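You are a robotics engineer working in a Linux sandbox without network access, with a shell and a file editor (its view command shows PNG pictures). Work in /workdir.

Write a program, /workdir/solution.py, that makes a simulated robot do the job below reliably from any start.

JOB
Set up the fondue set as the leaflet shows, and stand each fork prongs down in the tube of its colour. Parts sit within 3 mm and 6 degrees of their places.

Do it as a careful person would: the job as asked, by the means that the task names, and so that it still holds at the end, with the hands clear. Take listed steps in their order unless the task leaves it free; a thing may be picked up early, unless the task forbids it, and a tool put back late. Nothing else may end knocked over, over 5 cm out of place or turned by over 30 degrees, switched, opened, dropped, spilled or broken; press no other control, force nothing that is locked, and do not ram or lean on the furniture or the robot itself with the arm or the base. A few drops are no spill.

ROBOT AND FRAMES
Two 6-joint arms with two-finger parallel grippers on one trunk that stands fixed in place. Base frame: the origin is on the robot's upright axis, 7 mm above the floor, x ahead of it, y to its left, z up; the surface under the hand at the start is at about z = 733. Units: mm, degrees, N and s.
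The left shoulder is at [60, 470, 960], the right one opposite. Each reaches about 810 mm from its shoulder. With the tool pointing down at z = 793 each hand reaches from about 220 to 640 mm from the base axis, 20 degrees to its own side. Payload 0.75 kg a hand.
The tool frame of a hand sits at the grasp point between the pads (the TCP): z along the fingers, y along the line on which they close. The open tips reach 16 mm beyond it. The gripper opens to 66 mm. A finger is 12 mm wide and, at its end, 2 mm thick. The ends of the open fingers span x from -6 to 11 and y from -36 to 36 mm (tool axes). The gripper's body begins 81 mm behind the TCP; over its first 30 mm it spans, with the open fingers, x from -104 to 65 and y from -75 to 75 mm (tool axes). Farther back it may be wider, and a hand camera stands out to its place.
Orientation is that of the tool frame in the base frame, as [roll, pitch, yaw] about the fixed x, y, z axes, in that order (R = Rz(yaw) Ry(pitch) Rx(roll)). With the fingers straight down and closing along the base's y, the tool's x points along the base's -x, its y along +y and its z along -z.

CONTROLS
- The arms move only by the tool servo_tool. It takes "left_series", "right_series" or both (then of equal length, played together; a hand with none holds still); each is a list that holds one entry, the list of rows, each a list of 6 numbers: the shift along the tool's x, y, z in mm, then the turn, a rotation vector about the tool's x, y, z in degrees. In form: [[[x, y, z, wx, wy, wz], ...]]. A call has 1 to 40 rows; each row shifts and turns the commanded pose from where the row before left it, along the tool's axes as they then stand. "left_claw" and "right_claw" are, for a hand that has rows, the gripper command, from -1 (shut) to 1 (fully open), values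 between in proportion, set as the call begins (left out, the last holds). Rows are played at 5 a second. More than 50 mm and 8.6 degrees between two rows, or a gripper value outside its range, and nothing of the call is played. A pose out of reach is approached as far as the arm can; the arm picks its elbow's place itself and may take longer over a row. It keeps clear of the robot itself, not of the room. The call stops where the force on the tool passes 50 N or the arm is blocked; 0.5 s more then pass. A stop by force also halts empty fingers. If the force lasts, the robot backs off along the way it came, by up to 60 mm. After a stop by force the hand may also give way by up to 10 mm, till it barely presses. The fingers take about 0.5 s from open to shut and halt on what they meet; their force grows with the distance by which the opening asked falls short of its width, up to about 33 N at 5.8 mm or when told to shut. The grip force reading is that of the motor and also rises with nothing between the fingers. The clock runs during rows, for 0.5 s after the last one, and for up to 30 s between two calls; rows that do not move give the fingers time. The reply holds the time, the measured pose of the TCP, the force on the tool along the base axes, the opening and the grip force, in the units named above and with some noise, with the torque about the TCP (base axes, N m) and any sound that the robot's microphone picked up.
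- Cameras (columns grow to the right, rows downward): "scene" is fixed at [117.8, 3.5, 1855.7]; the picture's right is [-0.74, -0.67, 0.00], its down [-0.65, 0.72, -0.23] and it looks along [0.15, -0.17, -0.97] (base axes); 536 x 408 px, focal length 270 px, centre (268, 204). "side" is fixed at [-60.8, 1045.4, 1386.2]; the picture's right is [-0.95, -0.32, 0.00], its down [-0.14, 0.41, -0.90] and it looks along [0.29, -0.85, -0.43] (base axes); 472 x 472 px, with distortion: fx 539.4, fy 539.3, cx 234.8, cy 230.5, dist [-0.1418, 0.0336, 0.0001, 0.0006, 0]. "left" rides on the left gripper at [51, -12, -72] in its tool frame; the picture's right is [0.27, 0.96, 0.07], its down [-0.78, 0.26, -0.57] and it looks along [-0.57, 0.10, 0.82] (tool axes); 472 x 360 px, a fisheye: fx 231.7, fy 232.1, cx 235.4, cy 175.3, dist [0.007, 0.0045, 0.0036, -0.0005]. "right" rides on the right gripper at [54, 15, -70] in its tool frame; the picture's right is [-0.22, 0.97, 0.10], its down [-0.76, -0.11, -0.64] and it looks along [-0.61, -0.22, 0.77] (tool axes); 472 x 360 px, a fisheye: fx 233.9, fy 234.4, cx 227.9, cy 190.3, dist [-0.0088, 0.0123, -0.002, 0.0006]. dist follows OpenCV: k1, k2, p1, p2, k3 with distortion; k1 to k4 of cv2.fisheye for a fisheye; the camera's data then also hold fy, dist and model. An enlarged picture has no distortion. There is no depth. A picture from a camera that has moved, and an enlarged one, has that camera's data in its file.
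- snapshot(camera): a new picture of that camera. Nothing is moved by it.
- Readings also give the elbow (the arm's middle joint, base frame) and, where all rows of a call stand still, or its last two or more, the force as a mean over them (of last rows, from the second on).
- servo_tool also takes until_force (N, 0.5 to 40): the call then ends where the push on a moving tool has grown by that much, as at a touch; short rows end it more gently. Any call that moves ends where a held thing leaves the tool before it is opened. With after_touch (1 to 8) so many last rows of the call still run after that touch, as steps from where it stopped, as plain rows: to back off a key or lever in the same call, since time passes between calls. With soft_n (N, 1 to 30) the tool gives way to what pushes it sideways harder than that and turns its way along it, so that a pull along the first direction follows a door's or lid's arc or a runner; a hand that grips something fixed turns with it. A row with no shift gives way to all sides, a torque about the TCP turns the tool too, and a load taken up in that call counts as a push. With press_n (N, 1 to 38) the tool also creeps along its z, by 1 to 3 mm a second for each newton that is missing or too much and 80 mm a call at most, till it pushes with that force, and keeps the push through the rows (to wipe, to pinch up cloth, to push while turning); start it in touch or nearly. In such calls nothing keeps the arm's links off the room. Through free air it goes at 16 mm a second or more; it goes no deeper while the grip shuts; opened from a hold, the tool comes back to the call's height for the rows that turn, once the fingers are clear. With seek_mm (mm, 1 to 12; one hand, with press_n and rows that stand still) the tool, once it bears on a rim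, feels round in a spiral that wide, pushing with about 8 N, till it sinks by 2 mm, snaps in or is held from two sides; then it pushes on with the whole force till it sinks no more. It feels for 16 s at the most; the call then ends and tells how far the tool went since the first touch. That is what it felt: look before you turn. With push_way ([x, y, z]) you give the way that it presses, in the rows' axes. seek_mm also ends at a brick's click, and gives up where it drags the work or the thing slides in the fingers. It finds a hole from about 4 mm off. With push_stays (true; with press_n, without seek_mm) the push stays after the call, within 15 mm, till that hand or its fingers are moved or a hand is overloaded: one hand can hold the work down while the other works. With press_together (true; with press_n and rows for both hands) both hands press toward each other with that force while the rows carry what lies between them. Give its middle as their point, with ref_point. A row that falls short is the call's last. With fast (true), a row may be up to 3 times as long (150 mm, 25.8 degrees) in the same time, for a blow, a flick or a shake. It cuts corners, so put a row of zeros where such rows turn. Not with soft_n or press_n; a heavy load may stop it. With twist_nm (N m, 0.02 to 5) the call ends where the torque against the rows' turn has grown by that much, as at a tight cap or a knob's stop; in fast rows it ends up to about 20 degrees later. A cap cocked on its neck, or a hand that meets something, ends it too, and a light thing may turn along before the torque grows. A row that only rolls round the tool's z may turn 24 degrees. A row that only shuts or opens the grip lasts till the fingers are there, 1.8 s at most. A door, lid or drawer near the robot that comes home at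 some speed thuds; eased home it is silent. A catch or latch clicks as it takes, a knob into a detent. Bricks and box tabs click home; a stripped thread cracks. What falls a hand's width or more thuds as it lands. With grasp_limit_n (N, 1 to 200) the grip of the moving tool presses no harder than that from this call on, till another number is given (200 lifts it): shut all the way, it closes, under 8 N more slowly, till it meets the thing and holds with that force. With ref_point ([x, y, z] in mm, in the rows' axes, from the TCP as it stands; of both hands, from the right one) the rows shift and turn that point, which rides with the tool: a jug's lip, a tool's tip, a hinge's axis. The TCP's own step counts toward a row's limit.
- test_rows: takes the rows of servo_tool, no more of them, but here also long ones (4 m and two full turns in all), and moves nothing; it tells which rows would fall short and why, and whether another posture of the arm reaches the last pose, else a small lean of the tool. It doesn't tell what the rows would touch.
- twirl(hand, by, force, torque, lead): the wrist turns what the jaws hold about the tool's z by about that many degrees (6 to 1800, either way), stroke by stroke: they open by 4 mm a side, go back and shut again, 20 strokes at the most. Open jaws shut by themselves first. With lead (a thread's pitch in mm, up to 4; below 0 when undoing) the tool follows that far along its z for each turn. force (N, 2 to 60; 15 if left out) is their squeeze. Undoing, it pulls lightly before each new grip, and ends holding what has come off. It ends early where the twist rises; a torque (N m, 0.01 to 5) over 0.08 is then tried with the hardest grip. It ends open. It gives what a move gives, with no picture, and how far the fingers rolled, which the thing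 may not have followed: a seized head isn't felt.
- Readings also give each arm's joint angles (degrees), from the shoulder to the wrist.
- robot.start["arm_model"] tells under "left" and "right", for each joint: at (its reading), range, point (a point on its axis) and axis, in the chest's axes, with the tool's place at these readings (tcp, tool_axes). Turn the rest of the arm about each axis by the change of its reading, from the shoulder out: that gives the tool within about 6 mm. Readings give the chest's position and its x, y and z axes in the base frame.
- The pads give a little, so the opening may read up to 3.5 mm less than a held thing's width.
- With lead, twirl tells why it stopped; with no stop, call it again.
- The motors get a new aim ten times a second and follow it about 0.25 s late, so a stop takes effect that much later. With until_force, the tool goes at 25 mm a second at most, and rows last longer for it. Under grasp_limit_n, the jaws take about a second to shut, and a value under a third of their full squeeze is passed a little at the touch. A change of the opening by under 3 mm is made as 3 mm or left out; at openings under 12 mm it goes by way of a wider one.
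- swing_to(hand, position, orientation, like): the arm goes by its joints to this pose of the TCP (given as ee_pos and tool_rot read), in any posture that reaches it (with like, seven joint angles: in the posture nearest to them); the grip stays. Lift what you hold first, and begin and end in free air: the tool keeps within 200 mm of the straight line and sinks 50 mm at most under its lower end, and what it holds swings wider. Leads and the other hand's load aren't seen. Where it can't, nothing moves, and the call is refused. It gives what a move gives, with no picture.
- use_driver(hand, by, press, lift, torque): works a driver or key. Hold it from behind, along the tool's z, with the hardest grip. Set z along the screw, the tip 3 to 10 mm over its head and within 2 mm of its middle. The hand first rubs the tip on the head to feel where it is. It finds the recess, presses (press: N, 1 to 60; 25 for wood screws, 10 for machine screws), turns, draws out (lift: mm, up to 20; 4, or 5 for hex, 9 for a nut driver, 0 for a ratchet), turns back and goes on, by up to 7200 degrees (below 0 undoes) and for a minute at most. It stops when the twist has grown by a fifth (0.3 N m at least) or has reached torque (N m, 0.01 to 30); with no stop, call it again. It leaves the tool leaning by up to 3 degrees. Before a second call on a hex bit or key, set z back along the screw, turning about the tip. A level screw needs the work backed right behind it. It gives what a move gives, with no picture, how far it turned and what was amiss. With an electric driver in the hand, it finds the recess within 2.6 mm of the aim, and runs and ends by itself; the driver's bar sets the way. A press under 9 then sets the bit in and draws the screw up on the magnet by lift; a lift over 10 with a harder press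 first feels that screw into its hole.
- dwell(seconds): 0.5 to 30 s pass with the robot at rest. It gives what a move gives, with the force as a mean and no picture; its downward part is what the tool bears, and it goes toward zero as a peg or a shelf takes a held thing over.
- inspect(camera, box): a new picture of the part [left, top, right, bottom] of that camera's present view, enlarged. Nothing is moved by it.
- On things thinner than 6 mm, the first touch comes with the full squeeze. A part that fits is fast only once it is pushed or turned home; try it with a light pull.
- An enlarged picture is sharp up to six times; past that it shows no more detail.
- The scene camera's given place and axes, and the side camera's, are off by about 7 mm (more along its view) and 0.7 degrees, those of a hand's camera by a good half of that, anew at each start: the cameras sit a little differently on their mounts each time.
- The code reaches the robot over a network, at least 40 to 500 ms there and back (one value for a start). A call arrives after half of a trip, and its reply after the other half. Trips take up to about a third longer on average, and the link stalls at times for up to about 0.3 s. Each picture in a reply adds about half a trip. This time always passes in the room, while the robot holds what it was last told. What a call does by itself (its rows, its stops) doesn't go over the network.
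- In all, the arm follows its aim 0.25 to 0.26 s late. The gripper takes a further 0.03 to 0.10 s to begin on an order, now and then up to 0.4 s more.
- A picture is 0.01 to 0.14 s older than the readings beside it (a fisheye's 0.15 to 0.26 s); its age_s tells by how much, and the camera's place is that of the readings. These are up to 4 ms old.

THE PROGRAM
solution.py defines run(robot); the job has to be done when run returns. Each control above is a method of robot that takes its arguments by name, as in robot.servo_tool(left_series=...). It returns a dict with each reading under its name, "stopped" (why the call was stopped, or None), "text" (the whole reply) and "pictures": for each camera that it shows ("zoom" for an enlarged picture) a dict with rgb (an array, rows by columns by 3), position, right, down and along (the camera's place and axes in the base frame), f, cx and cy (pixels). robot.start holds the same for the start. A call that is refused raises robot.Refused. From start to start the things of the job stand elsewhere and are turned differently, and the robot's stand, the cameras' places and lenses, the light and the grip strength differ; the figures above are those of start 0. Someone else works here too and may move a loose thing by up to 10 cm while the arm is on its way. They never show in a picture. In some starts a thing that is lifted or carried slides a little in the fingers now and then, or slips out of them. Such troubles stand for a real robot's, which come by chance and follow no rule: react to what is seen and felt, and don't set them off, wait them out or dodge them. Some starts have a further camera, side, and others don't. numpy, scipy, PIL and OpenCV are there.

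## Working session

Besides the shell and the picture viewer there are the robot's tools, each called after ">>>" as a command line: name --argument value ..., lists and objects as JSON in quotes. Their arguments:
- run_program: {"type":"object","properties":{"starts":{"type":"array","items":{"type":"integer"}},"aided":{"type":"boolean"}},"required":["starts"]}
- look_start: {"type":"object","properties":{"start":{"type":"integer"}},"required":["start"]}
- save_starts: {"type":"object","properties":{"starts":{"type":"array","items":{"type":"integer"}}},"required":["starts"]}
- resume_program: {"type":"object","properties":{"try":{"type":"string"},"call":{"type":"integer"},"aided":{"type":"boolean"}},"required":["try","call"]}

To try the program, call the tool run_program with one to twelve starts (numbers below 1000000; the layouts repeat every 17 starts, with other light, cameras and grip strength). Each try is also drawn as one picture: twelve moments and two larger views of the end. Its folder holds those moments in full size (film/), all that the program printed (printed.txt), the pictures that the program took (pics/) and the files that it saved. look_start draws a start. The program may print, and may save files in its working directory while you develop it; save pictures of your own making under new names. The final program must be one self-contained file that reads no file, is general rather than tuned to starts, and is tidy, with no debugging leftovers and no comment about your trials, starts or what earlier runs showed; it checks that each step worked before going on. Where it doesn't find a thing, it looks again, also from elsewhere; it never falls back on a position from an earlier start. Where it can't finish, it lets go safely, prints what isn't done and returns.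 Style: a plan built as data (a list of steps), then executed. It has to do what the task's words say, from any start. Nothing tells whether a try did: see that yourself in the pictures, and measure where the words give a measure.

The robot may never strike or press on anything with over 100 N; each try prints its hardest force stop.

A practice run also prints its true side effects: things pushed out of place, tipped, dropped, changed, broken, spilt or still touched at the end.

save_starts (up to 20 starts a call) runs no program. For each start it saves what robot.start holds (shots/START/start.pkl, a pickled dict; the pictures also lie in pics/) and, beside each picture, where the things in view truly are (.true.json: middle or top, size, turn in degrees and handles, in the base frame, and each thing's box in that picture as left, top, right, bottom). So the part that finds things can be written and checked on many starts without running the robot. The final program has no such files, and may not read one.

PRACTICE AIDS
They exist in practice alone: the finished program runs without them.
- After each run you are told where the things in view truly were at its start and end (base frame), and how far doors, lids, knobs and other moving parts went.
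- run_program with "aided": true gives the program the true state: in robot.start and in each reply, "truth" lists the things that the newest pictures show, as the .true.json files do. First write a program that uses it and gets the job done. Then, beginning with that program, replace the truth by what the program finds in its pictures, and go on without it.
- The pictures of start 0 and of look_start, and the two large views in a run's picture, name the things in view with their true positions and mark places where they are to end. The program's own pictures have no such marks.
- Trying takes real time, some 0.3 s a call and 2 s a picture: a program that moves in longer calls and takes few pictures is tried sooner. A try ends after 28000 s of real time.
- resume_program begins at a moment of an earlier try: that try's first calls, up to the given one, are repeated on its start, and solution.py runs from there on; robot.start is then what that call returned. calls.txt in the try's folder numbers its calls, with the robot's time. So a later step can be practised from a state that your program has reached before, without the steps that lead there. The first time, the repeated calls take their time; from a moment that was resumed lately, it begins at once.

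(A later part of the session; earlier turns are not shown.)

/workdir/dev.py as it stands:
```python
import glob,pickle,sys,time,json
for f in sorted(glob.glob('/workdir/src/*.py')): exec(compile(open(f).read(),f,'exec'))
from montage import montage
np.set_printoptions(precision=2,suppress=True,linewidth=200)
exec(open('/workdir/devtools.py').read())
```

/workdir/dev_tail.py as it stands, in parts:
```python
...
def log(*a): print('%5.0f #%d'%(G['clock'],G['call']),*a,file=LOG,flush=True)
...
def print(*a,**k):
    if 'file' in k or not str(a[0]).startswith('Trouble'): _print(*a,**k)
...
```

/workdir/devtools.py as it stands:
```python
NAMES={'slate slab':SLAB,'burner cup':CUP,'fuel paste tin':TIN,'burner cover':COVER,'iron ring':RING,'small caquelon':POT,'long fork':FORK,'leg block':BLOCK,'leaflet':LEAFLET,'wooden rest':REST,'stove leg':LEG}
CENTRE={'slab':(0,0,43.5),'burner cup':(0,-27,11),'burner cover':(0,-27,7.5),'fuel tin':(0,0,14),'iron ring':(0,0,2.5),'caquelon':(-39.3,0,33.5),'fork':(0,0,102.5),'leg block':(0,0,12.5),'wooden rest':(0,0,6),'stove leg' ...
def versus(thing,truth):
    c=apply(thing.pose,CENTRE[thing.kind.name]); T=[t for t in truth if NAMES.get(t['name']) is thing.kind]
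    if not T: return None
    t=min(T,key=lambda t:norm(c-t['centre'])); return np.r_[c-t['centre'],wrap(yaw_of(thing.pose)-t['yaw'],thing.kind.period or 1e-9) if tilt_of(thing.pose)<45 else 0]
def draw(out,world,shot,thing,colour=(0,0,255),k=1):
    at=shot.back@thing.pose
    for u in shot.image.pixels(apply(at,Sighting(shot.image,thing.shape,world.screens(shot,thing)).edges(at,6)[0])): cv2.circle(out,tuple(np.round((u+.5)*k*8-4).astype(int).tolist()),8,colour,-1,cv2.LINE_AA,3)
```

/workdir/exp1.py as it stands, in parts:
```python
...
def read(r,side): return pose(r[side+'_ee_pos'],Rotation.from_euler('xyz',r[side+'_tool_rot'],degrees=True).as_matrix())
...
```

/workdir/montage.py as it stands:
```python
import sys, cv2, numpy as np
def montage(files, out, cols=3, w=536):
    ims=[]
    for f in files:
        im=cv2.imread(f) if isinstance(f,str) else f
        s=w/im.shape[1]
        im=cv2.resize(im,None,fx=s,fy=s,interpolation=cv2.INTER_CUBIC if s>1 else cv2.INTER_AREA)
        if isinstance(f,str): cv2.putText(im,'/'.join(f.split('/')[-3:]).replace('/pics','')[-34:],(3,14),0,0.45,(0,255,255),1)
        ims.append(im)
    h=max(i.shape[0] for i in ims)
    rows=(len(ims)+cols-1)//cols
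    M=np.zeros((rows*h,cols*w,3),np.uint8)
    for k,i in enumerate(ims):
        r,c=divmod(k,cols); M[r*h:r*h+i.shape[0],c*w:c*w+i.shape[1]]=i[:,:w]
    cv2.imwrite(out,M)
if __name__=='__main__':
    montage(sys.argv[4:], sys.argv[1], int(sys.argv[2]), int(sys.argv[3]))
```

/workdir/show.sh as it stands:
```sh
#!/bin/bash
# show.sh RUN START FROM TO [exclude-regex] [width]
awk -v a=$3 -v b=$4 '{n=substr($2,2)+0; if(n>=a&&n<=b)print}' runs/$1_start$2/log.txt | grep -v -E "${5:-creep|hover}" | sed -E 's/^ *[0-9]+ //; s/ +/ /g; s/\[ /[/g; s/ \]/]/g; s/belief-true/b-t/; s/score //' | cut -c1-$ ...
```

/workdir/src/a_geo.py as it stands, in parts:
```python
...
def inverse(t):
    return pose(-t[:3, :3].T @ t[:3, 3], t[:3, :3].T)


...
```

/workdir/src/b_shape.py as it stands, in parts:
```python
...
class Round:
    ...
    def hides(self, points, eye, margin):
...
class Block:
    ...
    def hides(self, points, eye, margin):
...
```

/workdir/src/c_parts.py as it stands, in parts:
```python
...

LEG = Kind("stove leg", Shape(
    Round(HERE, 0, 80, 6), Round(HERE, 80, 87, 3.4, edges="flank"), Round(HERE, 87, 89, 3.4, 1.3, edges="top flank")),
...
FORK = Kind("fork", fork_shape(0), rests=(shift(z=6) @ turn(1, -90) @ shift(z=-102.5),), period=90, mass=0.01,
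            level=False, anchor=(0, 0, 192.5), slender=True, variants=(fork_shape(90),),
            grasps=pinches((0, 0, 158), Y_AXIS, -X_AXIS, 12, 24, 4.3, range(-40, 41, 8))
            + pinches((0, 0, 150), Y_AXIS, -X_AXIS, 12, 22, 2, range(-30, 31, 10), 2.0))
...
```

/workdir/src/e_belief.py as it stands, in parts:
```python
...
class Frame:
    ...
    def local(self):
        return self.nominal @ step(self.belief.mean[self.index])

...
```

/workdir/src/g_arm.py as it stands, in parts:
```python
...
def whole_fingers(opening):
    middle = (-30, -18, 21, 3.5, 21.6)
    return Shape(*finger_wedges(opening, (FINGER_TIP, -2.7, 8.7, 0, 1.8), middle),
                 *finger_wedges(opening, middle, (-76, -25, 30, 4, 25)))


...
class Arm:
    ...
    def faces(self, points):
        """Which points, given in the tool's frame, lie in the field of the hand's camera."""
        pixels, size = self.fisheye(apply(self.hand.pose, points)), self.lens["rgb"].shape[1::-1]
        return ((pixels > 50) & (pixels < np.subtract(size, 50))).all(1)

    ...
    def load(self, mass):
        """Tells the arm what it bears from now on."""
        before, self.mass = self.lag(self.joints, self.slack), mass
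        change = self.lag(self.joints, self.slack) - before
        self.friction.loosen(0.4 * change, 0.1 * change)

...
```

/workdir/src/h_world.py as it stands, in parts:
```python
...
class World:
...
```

```bash
cd /workdir && ./show.sh 024 3 15 24 'creep|find|survey' 110; ./show.sh 024 3 408 450 'creep|block|hover' 125 | sed 's/stove leg //; s/survey.*//'; echo; ./show.sh 024 8 1000 1041 'slab|hover 77' 110 | sed 's/red fork //; s/survey.*//; s/ open.*//'
```

```text
#15 travel right err [-1.4 -1. -1.5] q [16 36 80 44 67 -63] open 65.9
#16 grip 30 -> 30.0 0.1
#18 grip 42 -> 42.0 0.0
#20 grip 54 -> 54.0 0.0
#21 mount [-3.6 1.2 3. 0.3 0. -0.1]
#22 grip 66.0 -> 65.9 0.1
#23 pic 1 slab 0.36 len 2426 d [-17.4 -5.3 17.9 -4.2 -2.3 -1.9] MISS
#23 slab tilt 0.1 true [0. 0. 43.5] yaw 0 tilt 0 b-t [0. -0. 0.]
#23 TROUBLE the slab isn't where it was
#408 
#408 MOVE right cost 0.6 grasp 6 final real 528
#409 travel right err [0.9 0.9 -0.7] q [21 15 118 3 78 -3] open 25.6
#410 pic 61 0.74 len 52 d [-0.2 -0.1 0.2 -0. 0.2 -0.] 
#410 tilt 0.2 true [251.7 299.6 49.5] yaw 110 tilt 0 b-t [-2.7 2.3 -0.6]
#413 pic 62 0.78 len 52 d [0.4 0.2 0.1 -0.1 0.1 -0.] 
#413 tilt 0.2 true [251.7 299.6 49.5] yaw 110 tilt 0 b-t [-3.1 2.8 -0.6]
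#415 sink [2.1 0.4 -0.1]
#416 grip 0 -> 10.5 33.0
#417 straight err [0.8 -1.4 -0.1] 0.5 open 5.7
#418 pic 63 0.30 len 29 d [0.1 0.8 -0.3 -1.6 0.6 -0.3] MISS
#418 tilt 0.4 true [250.5 303.5 71.5] yaw 103 tilt 5 b-t [-3.2 0.7 22.3]
#419 pic 64 0.31 len 30 d [0.1 0.7 -0.3 -1.7 0.7 -0.3] MISS
#419 tilt 0.4 true [250.5 303.5 71.5] yaw 103 tilt 5 b-t [-3.2 0.7 22.3]
#419 TROUBLE the doesn't sit in the hand as it should
#420 travel right err [-0.9 -3.5 0.3] q [0 23 111 27 71 33] open 5.7
#421 pic 65 0.31 len 29 d [0.6 0.5 0.1 -1.9 -0.3 -0.2] MISS
#421 tilt 0.0 true [170.7 297.3 46.5] yaw 33 tilt 6 b-t [-3.7 1.7 22.5]
#425 STOPPED clock: 596.2 left_ee_pos: [231.4, 676.5, 1082.7] left_tool_rot: [-177.2, 0.5, -131.7] left_wrist_force: [0.8, 2.
#425 TROUBLE the right arm was stopped (stopped in row 8 (right hand): the force on the tool passed its limit at 52 N (the re
#426 straight err [-1.1 -0.6 0.5] 0.2 open 5.7
#427 travel right err [0.8 1.6 0.7] q [1 23 110 27 71 33] open 5.7
#428 pic 66 0.20 len 30 d [0. 0.5 -0.4 -1.4 0. -0.2] MISS
#428 tilt 0.4 true [176.2 287.6 51.5] yaw 36 tilt 17 b-t [-10.2 6.7 18.]
#430 sink [-0.2 1. -1.7]
#431 grip 17.7 -> 17.6 0.0
#432 straight err [-0.1 -3.5 1.1] 0.3 open 17.6
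#433 pic 67 0.25 len 64 d [-1.3 -0.9 -0.2 -0.6 0.7 -0.2] MISS
#433 tilt 0.0 true [194.1 271.5 5.5] yaw 47 tilt 90 b-t [-26.1 22.3 38.2]
#447 
#447 MOVE right cost 0.6 grasp 16 final real 569
#448 travel right err [1.7 -1.1 1.8] q [12 14 119 13 78 12] open 25.6
#449 pic 69 0.18 len 48 d [-0.6 0.6 0.1 -0.9 0. -0.] MISS
#449 tilt 0.0 true [194.1 271.5 5.5] yaw 47 tilt 90 b-t [53.7 30.4 43.3]
#449 TROUBLE the isn't where it was

#1000 creep err [0.6 0.5 1.4] 1.0 sl 0+0+-+
#1001 creep err [1.9 0.6 6.] 1.4 sl 0+0+0+
#1002 creep err [2.5 0.8 8.5] 1.6 sl 0+0+0+
#1002 sink [2.5 0.8 69.3]
#1003 creep err [0.9 1.2 1.7] 1.1 sl 0-0++-
#1004 creep err [-0.4 -0. 1.6] 1.0 sl 000+0-
#1005 creep err [-1. 0.5 0.6] 0.8 sl 000+0+
#1007 pic 187 0.65 len 94 d [0. 0. 0. 0. -0. 0.] 
#1007 pic 188 0.47 len 18 d [-0. -0. 0. -0. 0. -0.] 
#1007 tilt 0.7 true [108.1 -71.7 198.5] yaw -132 tilt 2 b-t [2.2 4.2 -1.3] inhand [-154.9 -0.9 41.1] 
#1008 pic 189 0.00 len 0 d [-0. -0. -0. 0. 0. 0.] MISS
#1008 tilt 0.7 true [108.1 -71.7 198.5] yaw -132 tilt 2 b-t [2.3 4.2 -1.2] inhand [-154.9 -0.9 41.1] 
#1009 creep err [0. -0.2 -0.4] 0.6 sl 000+--
#1009 hover 72.5 [0. -0.2 72.1]
#1010 creep err [0.1 -0.3 -0.9] 0.7 sl 0+000+
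#1011 creep err [-0.3 0.4 -1.9] 0.9 sl 0+000+
#1012 creep err [0.5 0.8 1.2] 0.8 sl 0+0-++
#1013 creep err [0.7 0.5 0.1] 0.7 sl 0+000+
#1014 creep err [1. 1.6 1.] 0.8 sl 0+00-+
#1015 creep err [0.4 0.3 -0.9] 0.8 sl 0+000+
#1016 creep err [0.8 0.1 -0.3] 0.7 sl 0+00-+
#1017 creep err [0.4 0.7 0.9] 0.8 sl 0+00-+
#1018 creep err [-0.1 -0.2 0.4] 0.8 sl 0+0-++
#1018 sink [-0.1 -0.2 2.4]
#1019 creep err [-0.7 0.4 0.8] 1.0 sl 000+-+
#1019 hover 0.6 [-0.7 0.4 1.4]
#1020 grip 23.3 -> 23.3 0.1
#1021 SOUND heard: thud
#1021 straight err [-1. -0.7 0.3] 0.1
#1022 pic 190 0.10 len 182 d [-5.8 -9.3 -0.7 5.2 -4.2 7.9] MISS
#1022 tilt 0.1 true [116. -25.3 119.5] yaw -131 tilt 2 b-t [-8.5 -45.8 -0.]
#1024 travel right err [-0.1 -3.6 -2.1] q [34 8 106 0 42 31]
#1025 pic 191 0.28 len 182 d [-3.6 3.7 0.1 -3.6 -1.2 3.9] MISS
#1025 tilt 0.1 true [116. -25.3 119.5] yaw -131 tilt 2 b-t [-8.5 -45.8 -0.]
#1026 travel right err [-1.1 -0.7 -1.5] q [2 25 118 81 65 -59]
#1028 pic 192 0.32 len 153 d [1.5 -10.7 0.4 7.5 0.9 1.7] MISS
#1028 pic 193 0.10 len 208 d [-4.4 -0.9 1.3 0.3 -1. -2.] MISS
#1028 tilt 0.1 true [116. -25.3 119.5] yaw -131 tilt 2 b-t [-8.5 -45.8 -0.]
#1028 TROUBLE the didn't stay in its place
#1040 find (array([477.1, -297.8, 740.6]), 90, 'true [212.5 -92.7 6.5] yaw -147 tilt 90 b-t [-0.4 -1.
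#1040 MOVE right cost 5.8 grasp 25 final real 1347
#1041 travel right err [-0.5 0.8 2.5] q [20 45 73 11 69 154]
```

```bash
cd /workdir && ./show.sh 024 8 898 935 'creep|slab|hover|travel|straight' 125 | sed 's/red fork //; s/survey.*//; s/ open.*//' | tail -22; cd runs/024_start8; python3 ../../montage.py ../../v/a.jpg 4 380 o166.jpg o167.jpg o168.jpg o169.jpg o170.jpg o171.jpg o187.jpg o188.jpg
```

```text
#898 MOVE right cost 0.1 grasp 4 final real 1181
#901 pic 163 0.49 len 326 d [-0.4 -1. -0.4 -0.5 -0. 0.1] 
#901 tilt 90.1 true [-136.7 -181.7 6.5] yaw 124 tilt 90 b-t [-1.4 1. -1.6]
#904 pic 164 0.48 len 309 d [-0.4 -0.7 0.2 -0.2 -0.1 -0.] 
#904 tilt 90.1 true [-136.7 -181.7 6.5] yaw 124 tilt 90 b-t [-1.2 1.2 -1.8]
#914 sink [-3.3 1. -0.2]
#915 grip 0 -> 11.3 33.5
#917 pic 165 0.74 len 108 d [0.9 -0.6 -0.1 0. -0.3 -0.5] 
#917 tilt 90.7 true [-138.9 -183.5 54.5] yaw -129 tilt 90 b-t [-1.9 1.2 -1.8] inhand [-156.2 -0.2 32.5] sd [0.8 0.5 
#921 pic 166 0.83 len 19 d [0. -0. 0. -0. -0. -0.] 
#921 pic 167 0.65 len 92 d [-5.4 -0.7 0.2 -0.4 3.3 -0.5] 
#921 tilt 2.9 true [109.4 -68.8 213.5] yaw -133 tilt 0 b-t [3.1 5.1 -1.4] inhand [-154.4 -1.4 43.6] sd [2.3 0.6 0.3]
#922 pic 168 0.00 len 0 d [0. 0. 0. 0. 0. 0.] MISS
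#922 tilt 2.8 true [109.4 -68.8 213.5] yaw -133 tilt 0 b-t [3.2 5. -1.3] inhand [-154.4 -1.4 43.6] sd [2.3 0.6 0.3]
#926 pic 169 0.64 len 94 d [0.1 -0. -0. -0. -0.1 -0.1] 
#926 pic 170 0.49 len 19 d [0.9 0.1 0. 0. -0.6 -0.] 
#926 tilt 0.2 true [106.1 -71.5 199.5] yaw -133 tilt 2 b-t [2.6 4.2 -1.5] inhand [-154.8 -1.3 41.3] sd [0.7 0.3 0.2]
#927 pic 171 0.00 len 0 d [0. -0. 0. 0. 0. 0.] MISS
#927 tilt 0.2 true [106.1 -71.5 199.5] yaw -133 tilt 2 b-t [2.6 4.2 -1.4] inhand [-154.8 -1.3 41.3] sd [0.7 0.3 0.2]
```

View /workdir/v/a.jpg

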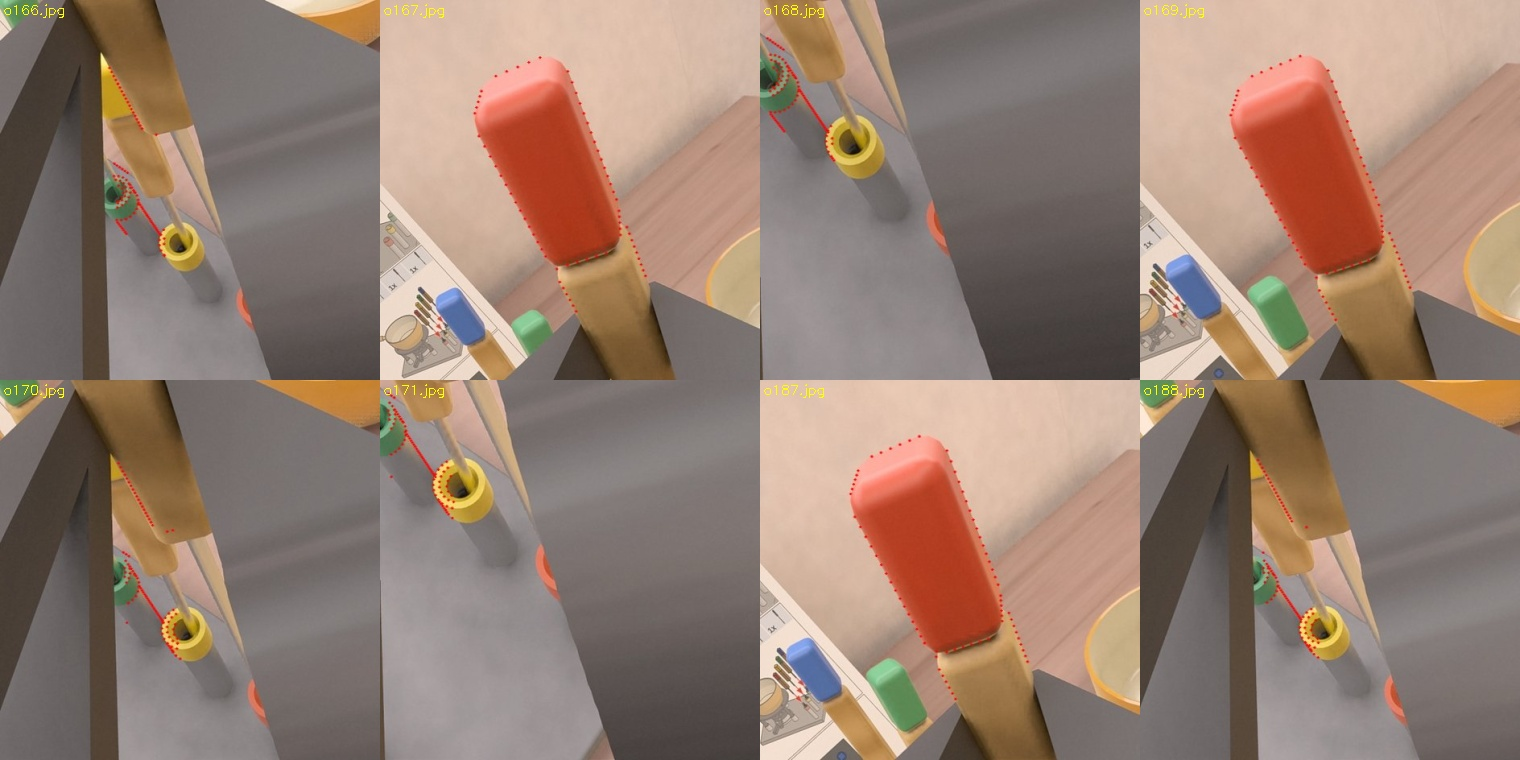

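```bash
cd /workdir && cat > t_vis.py <<'E'
exec(open('dev.py').read())
np.set_printoptions(precision=0)
for f in sorted(glob.glob('shots/*/start.pkl'),key=lambda f:int(f.split('/')[1])):
    class R: start=pickle.load(open(f,'rb'))
    w=World(R); out=[]
    for a in w.arms:
        feet=np.array([inverse(g.at)[:3,3] for g in FORK.grasps[:22]]); feet=feet[feet[:,0]<0]; feet=feet[np.argsort(feet[:,2])]; eye=a.camera.local[:3,3]
        out+=[eye,''.join('.' if not v else 'h' if h else 'V' for v,h in zip(a.faces(feet),whole_fingers(11).hides(feet,eye,.5)))]
    print(f.split('/')[1],*out)
E
python3 t_vis.py; for s in 0 1 2 3 5 6 7 8 9; do echo -n "$s: "; python3 - <<E
import re
t=open('/workdir/runs/024_start$s/log.txt').read()
for seg in re.split(r'(?=#\d+ MOVE )',t)[1:]:
    m=re.match(r'#(\d+) MOVE (.*?) fork (left|right) cost (\S+) grasp (\d+) final',seg)
    if m:
        p=re.findall(r'fork score (\S+) len (\d+)',seg.split('hover 72.5')[0]); print(m[3][0]+m[5],'/'.join(p[-1]) if p else '',seg.count('hover 72.5'),end=' | ')
print()
E
done
```

```text
0 [ 53.  16. -70.] .....hhhhhh [ 52. -11. -72.] .....hhhhhh
1 [ 52.   9. -69.] ......VVVVV [ 56. -15. -72.] ......hhhhh
2 [ 50.  16. -67.] ......hhhhh [ 52. -14. -69.] ......hhhhh
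3 [ 51.  13. -69.] ......hhhhh [ 55. -11. -70.] .....hhhhhh
4 [ 52.  12. -70.] .....hhhhhh [ 54. -10. -72.] .....VVVVVV
5 [ 48.   9. -69.] .....VVVVVV [ 54.  -8. -68.] .....VVVVVV
6 [ 46.  11. -69.] .....hhhhhh [ 55.  -9. -71.] ......VVVVV
7 [ 49.  13. -71.] .....hhhhhh [ 56.  -9. -70.] ......VVVVV
8 [ 47.  15. -67.] .....hhhhhh [ 53.  -8. -71.] ......VVVVV
9 [ 53.  16. -70.] .....hhhhhh [ 50.  -7. -68.] ......VVVVV
10 [ 53.  19. -69.] .....hhhhhh [ 50. -11. -71.] ....hhhhhhh
11 [ 52.  14. -69.] ......hhhhh [ 53. -10. -68.] .....VVVVVV
12 [ 50.  18. -68.] ......hhhhh [ 47. -11. -66.] ....hhhhhhh
13 [ 51.  14. -70.] .....hhhhhh [ 45. -17. -70.] .....hhhhhh
14 [ 51.  15. -68.] ......hhhhh [ 55. -13. -71.] ....hhhhhhh
15 [ 50.  12. -69.] ......hhhhh [ 56. -14. -70.] ......hhhhh
16 [ 54.  10. -66.] ......hhhVh [ 54.  -8. -66.] ......VVVVV
0: r2 0.87/7 1 | l2 0.42/23 1 | l4 0.00/0 1 | l5 0.00/0 1 | 
1: r0 0.45/43 1 | r2 0.44/195 0 | r4 0.61/54 1 | r3 0.53/59 1 | r4 0.56/49 1 | 
2: r0 0.61/18 1 | r3 0.00/0 1 | r4 0.00/0 2 | r3 0.00/0 1 | 
3: l5 0.00/0 1 | l3 0.18/8 2 | l3 0.72/8 1 | r3 0.49/154 0 | r4 0.59/114 1 | 
5: r3 0.47/106 1 | r4 0.55/110 1 | r2 0.56/103 1 | r4 0.54/112 1 | 
6: r3 0.00/0 1 | r2 0.00/0 1 | r3 0.00/0 1 | l3 0.56/106 1 | 
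7: r2 0.65/102 1 | r4 0.73/109 1 | r2 0.65/101 1 | r2 0.63/101 1 | 
8: r3 0.00/0 2 | r3 0.00/0 1 | r4 0.00/0 4 | r4 0.00/0 7 | r25 0.00/0 1 | 
9: r2 0.77/13 1 | r3 0.00/0 1 | r4 0.00/0 1 | r4 0.00/0 1 | 
```

```bash
cd /workdir && ls runs/024_start3/pics | sed -n '1,12p;40,50p' | tr '\n' ' '; ls runs/024_start3/pics | wc -l; cat runs/024_start3/pics/$(ls runs/024_start3/pics | grep zoom.json | sed -n 16p) | tr -d ' \n' | cut -c1-400; echo; for d in runs/02[046]_*; do grep -m6 -E 'pic [0-9]+ slab' $d/log.txt | awk '{printf "%s ",$7}'; echo -n '| '; done
```

```text
000_left.json 000_left.png 000_right.json 000_right.png 000_scene.json 000_scene.png 000_side.json 000_side.png 004_scene.json 004_scene.png 005_zoom.json 005_zoom.png 026_zoom.png 032_scene.json 032_scene.png 033_zoom.json 033_zoom.png 034_zoom.json 034_zoom.png 035_zoom.json 035_zoom.png 036_zoom.json 036_zoom.png 1094
{"position":[14.5,102.5,1787.9],"right":[-0.5406,-0.8413,0.0],"down":[-0.8052,0.5174,-0.2898],"along":[0.2438,-0.1567,-0.9571],"f":1152.9,"cx":852.9,"cy":670.6,"age_s":0.016}

0.61 0.57 0.59 0.56 0.64 0.64 | 0.58 0.61 0.60 0.61 0.62 0.61 | 0.61 0.62 0.61 0.62 0.56 0.57 | 0.70 0.64 0.63 0.55 0.53 0.51 | 0.61 0.57 0.59 0.57 0.64 0.64 | 0.58 0.62 0.61 0.62 0.63 0.63 | 0.56 0.63 0.55 0.60 0.65 0.61 | 0.36 0.59 0.63 0.61 0.58 0.63 | 0.49 0.50 0.48 0.57 0.60 0.56 | 0.54 0.56 0.59 0.59 0.58 0.56 | 0.70 0.65 0.64 0.54 0.52 0.51 | 0.68 0.64 0.62 0.63 0.65 0.58 | 0.62 0.62 0.60 0.66 0.67 0.58 | 0.61 0.57 0.59 0.57 0.63 0.64 | 0.56 0.57 0.62 0.66 0.67 0.65 | 0.67 0.66 0.68 0.62 0.59 0.52 | 0.56 0.62 0.57 0.63 0.63 0.64 | 0.72 0.67 0.73 0.66 0.67 0.70 | 0.49 0.50 0.47 0.57 0.60 0.58 | 
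```

```bash
cd /workdir && wc -l src/* && cat src/a_geo.py src/c_parts.py
```

```text
   121 src/a_geo.py
   182 src/b_shape.py
   142 src/c_parts.py
   248 src/d_view.py
   101 src/e_belief.py
    96 src/f_top.py
   316 src/g_arm.py
   215 src/h_world.py
   236 src/i_plan.py
   354 src/j_work.py
    73 src/k_main.py
  2084 total
"""Sets up the fondue set as its leaflet shows and stands the forks in their tubes.

Every part is a small solid model. The edges of these models are fitted to the pictures, and one
filter keeps the poses of the parts together with the errors of the cameras and of the arms.
"""

import contextlib
import functools
import itertools
import math
from dataclasses import dataclass, field

import cv2
import numpy as np
from scipy.spatial.transform import Rotation

# ---------------------------------------------------------------------------
# Poses: 4 x 4 matrices, millimetres and degrees
# ---------------------------------------------------------------------------

UP = np.array([0.0, 0.0, 1.0])


def pose(position=(0, 0, 0), rotation=None):
    result = np.eye(4)
    result[:3, 3] = position
    if rotation is not None:
        result[:3, :3] = rotation
    return result


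def turn(axis, degrees):
    """A rotation about the x (0), y (1) or z (2) axis, as a pose."""
    c, s = math.cos(math.radians(degrees)), math.sin(math.radians(degrees))
    i, j = (axis + 1) % 3, (axis + 2) % 3
    result = np.eye(4)
    result[i, i], result[i, j], result[j, i], result[j, j] = c, -s, s, c
    return result


def shift(x=0.0, y=0.0, z=0.0):
    return pose((x, y, z))


def flat(x, y, z, yaw):
    return shift(x, y, z) @ turn(2, yaw)


def inverse(t):
    return pose(-t[:3, :3].T @ t[:3, 3], t[:3, :3].T)


def apply(t, points):
    return np.asarray(points, float) @ t[:3, :3].T + t[:3, 3]


def from_rotvec(degrees):
    return cv2.Rodrigues(np.radians(np.asarray(degrees, float)))[0]


def to_rotvec(rotation):
    return np.degrees(Rotation.from_matrix(rotation[:3, :3]).as_rotvec())


def step(vector):
    """The pose given by a shift and a rotation vector."""
    return pose(vector[:3], from_rotvec(vector[3:]))


def unstep(t):
    return np.r_[t[:3, 3], to_rotvec(t)]


def adjoint(t):
    """Carries a small step along the axes of t into the frame in which t is given."""
    result = np.zeros((6, 6))
    result[:3, :3] = result[3:, 3:] = t[:3, :3]
    result[:3, 3:] = np.radians(np.cross(t[:3, 3], t[:3, :3].T).T)
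    return result


def loose(sigma, about=np.eye(4)):
    """The covariance of a pose that may be off by these amounts along and round the axes of about."""
    root = adjoint(about) * np.asarray(sigma, float)
    return root @ root.T


def yaw_of(t):
    return math.degrees(math.atan2(t[1, 0], t[0, 0]))


def tilt_of(t):
    return math.degrees(math.acos(np.clip(t[2, 2], -1, 1)))


def wrap(degrees, period=360.0):
    return (degrees + period / 2) % period - period / 2


def unit(vectors):
    vectors = np.asarray(vectors, float)
    return vectors / np.maximum(np.linalg.norm(vectors, axis=-1, keepdims=True), 1e-9)


def norm(vector):
    return float(np.linalg.norm(vector))


def blend(a, b, share):
    """The pose that lies this share of the straight way from a to b."""
    rotation = a[:3, :3] @ from_rotvec(share * to_rotvec(a[:3, :3].T @ b[:3, :3]))
    return pose(a[:3, 3] + share * (b[:3, 3] - a[:3, 3]), rotation)


def gap(a, b):
    """Distance and angle between two poses."""
    return norm(a[:3, 3] - b[:3, 3]), norm(to_rotvec(a[:3, :3].T @ b[:3, :3]))


def polar(radius, degrees, z=0.0):
    return shift(radius * math.cos(math.radians(degrees)), radius * math.sin(math.radians(degrees)), z)


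# ---------------------------------------------------------------------------
# The parts of the set: their shapes, and the ways to grip them
# ---------------------------------------------------------------------------

HERE = np.eye(4)
FINGER_TIP, FINGER_MIDDLE, FINGER_HALF = 16.0, 3.0, 5.7
TIPS = np.array([FINGER_MIDDLE, 0, FINGER_TIP])
WIDEST = 66.0


@dataclass
class Grasp:
    """The tool's pose in the part's frame, the width gripped, and the opening that passes over it."""
    at: np.ndarray
    width: float
    opening: float
    cost: float


def pinches(point, closing, down, width, opening, depth, leans, cost=0.0):
    """Grasps of a point that lean from the direction down, with the finger tips so deep beyond it."""
    found = []
    for y, lean in itertools.product((unit(closing), -unit(closing)), leans):
        slant = math.radians(min(abs(lean), 35))
        inset = (depth - FINGER_HALF * math.sin(slant)) / math.cos(slant)
        frame = pose(point, np.c_[np.cross(y, down), y, down])
        at = frame @ turn(1, lean) @ shift(-FINGER_MIDDLE, 0, inset - FINGER_TIP)
        found.append(Grasp(at, width, opening, cost + (lean / 40) ** 2))
    return found


def all_round(grasps, angles):
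    return [Grasp(turn(2, a) @ g.at, g.width, g.opening, g.cost) for a in angles for g in grasps]


@dataclass
class Kind:
    name: str
    shape: Shape
    rests: tuple = (HERE,)      # the poses in which it lies on a table
    period: float = 360.0       # the turn about its z that leaves it as it was
    mass: float = 0.0
    level: bool = True          # whether it is carried without being tipped
    anchor: tuple = (0, 0, 0)   # the point by which it is searched for
    slender: bool = False       # whether it is guided by a look at its foot, and may end turned any way
    variants: tuple = ()        # other shapes that it may show in the same pose
    grasps: list = field(default_factory=list)

    def __post_init__(self):
        self.points = self.shape.surface(5.0)
        self.grips = np.array([grasp.at for grasp in self.grasps])
        pitch = self.period if self.period and not self.slender else 15
        self.turns = np.array([turn(2, angle) for angle in np.arange(0, 360, pitch)])


def burner_handle(z):
    return (Block((-2.8, -50.3, z - 1.5), (2.8, -34, z + 1.5), fillet=0.01),
            Block((-5.7, -88, z - 5.1), (5.7, -50.3, z + 5.1), fillet=2))


def fork_shape(angle):
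    """A fork whose prongs are turned by this angle against the faces of its handle."""
    long, at = ((0, 4), (1, 5), (2, 6), (3, 7)), turn(2, angle)
    return Shape(Block((-6, -6, 180), (6, 6, 205), fillet=2), Block((-6, -6, 125), (6, 6, 180), fillet=2),
                 Round(HERE, 38.5, 125, 2, edges="flank bottom"),
                 Wedge((26, -4.1, 4.1, -0.9, 0.9), (38.5, -2.2, 2.2, -0.9, 0.9), long, at),
                 Wedge((23.5, -1.4, 1.4, -0.9, 0.9), (26, -1.4, 1.4, -0.9, 0.9), ((0, 1), (2, 3)), at),
                 *[Wedge((0, 3.3, 3.7, -0.9, 0.9), (26, 1.25, 4.1, -0.9, 0.9), (*long, (1, 2)), at @ turn(2, half))
                   for half in (0, 180)])


X_AXIS, Y_AXIS = np.eye(3)[:2]
LEANS = (-40, -30, -20, -10, 0, 10, 20, 30, 40)
SEAT = shift(-45, 0, 15)
SOCKETS = [SEAT @ polar(66, angle) for angle in (90, 210, 330)]
TUBES = [shift(112, y, 15) for y in (-66, -22, 22, 66)]
BLOCK_HOLES = [shift(x, 0, 5) for x in (-42, 0, 42)]
FLOOR = shift(z=2)      # of the seat, the sockets and the tubes
POT_HANDLE = shift(-70, 0, 49.6) @ turn(1, -84.4)
POT_WALL = turn(1, 3.6)[:3, :3]

SLAB = Kind("slab", Shape(
    Block((-140, -90, 0), (140, 90, 15)),
    Round(SEAT, 0, 6.3, 39, bore=35, edges="bore"), Round(SEAT, 6.3, 8, 39, bore=36.5, edges="top bore"),
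    *[Round(at, 0, 23.9, 10, bore=6.3, edges="bore flank") for at in SOCKETS],
    *[Round(at, 23.9, 25, 10, bore=7.5, edges="top bore") for at in SOCKETS],
    *[Round(at, 0, 58, 7.8, bore=4.8, edges="flank") for at in TUBES],
    *[Round(at, 58, 70, 9.2, bore=4.8, edges="bottom flank bore") for at in TUBES],
    *[Round(at, 70, 72, 9.2, bore=7, edges="top bore") for at in TUBES]))

CUP = Kind("burner cup", Shape(
    Round(HERE, 1, 22, 34, bore=31.1), Round(HERE, 0, 4, 33, edges=""), *burner_handle(14.4)),
    mass=0.03, grasps=pinches((0, -64, 14.4), X_AXIS, -UP, 11.4, 26, 9, LEANS)
    + all_round(pinches((32, 0, 17), X_AXIS, -UP, 4, 18, 6, LEANS, 1.0), range(-30, 211, 30)))

TIN = Kind("fuel tin", Shape(Round(HERE, 0, 28, 29.25), Round(HERE, 27, 28, 27.05, edges="top")),
           period=0, mass=0.03, grasps=pinches((0, 0, 25), Y_AXIS, -UP, 59, WIDEST, 4.5, LEANS))

COVER = Kind("burner cover", Shape(
    Round(HERE, 0, 15, 34, bore=13), *[Round(polar(22, a), 14, 15, 3.35, edges="top") for a in range(0, 360, 45)],
    *burner_handle(9.5)),
    mass=0.02, grasps=pinches((0, -64, 9.5), X_AXIS, -UP, 11.4, 26, 7.5, LEANS)
    + all_round(pinches((22.8, 0, 13), X_AXIS, -UP, 22, 33, 2.5, LEANS, 2.0), range(-45, 226, 45)))

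LEG = Kind("stove leg", Shape(
    Round(HERE, 0, 80, 6), Round(HERE, 80, 87, 3.4, edges="flank"), Round(HERE, 87, 89, 3.4, 1.3, edges="top flank")),
    rests=(HERE, shift(z=6) @ turn(1, 90) @ shift(z=-44)), period=0, mass=0.02, level=False,
    grasps=pinches((0, 0, 68), Y_AXIS, -UP, 12, 26, 7, (-65, -50, -40, -30, -20, 20, 30, 40, 50, 65))
    + pinches((0, 0, 66), Y_AXIS, -X_AXIS, 12, 26, 4.5, (-45, -35, 35, 45), 2.0))

RING = Kind("iron ring", Shape(
    Round(HERE, 0, 5, 78, bore=50), *[Round(polar(66, a), 4, 5, 4, edges="top") for a in (90, 210, 330)]),
    period=120, mass=0.11,
    grasps=all_round(pinches((64, 0, 2.5), X_AXIS, -UP, 28, 44, 10, LEANS)
                     + pinches((64, 0, 2.5), X_AXIS, -UP, 28, 44, 1.7, LEANS, 1.5), (-10, 10, 30, 50, 70)))

POT = Kind("caquelon", Shape(
    Round(HERE, 0, 7.3, 57, 60.7, edges="bottom flank"),
    Round(HERE, 7.3, 29, 60.7, 71.8, bore=61.5, edges="flank top"),
    Round(HERE, 29, 63.6, 71.8, 74, bore=70.9, edges="top bore flank"),
    Round(POT_HANDLE, 3, 22.3, 5.9, edges="flank"), Round(POT_HANDLE, 22.3, 82.8, 8.9)),
    mass=0.12, grasps=all_round(pinches((71.9, 0, 54), POT_WALL @ X_AXIS, POT_WALL @ -UP, 3, 24, 10, LEANS),
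                                range(-135, 136, 15)))

FORK = Kind("fork", fork_shape(0), rests=(shift(z=6) @ turn(1, -90) @ shift(z=-102.5),), period=90, mass=0.01,
            level=False, anchor=(0, 0, 192.5), slender=True, variants=(fork_shape(90),),
            grasps=pinches((0, 0, 158), Y_AXIS, -X_AXIS, 12, 24, 4.3, range(-40, 41, 8))
            + pinches((0, 0, 150), Y_AXIS, -X_AXIS, 12, 22, 2, range(-30, 31, 10), 2.0))

BLOCK = Kind("leg block", Shape(Block((-62, -26, 0), (62, 26, 25))), period=180)

REST = Kind("wooden rest", Shape(
    Block((-40, -75, 0), (-30, 75, 12)), Block((30, -75, 0), (40, 75, 12)), Block((-30, -7, 0), (30, 7, 5))),
    period=180)

LEAFLET = Kind("leaflet", Shape(Block((-210, 0, -2), (210, 297, 0), turn(0, 62), fillet=0.01),
                                Block((59, 13, 0), (166, 82, 0.1), turn(0, 62), fillet=0.01)))

# The forks' caps and the tubes' collars against grey, as logarithms: red over green, and yellow over blue.
COLOURS = {"red": (0.74, 0.5), "yellow": (0.04, 0.76), "green": (-0.45, 0.12), "blue": (-0.29, -0.52)}
```

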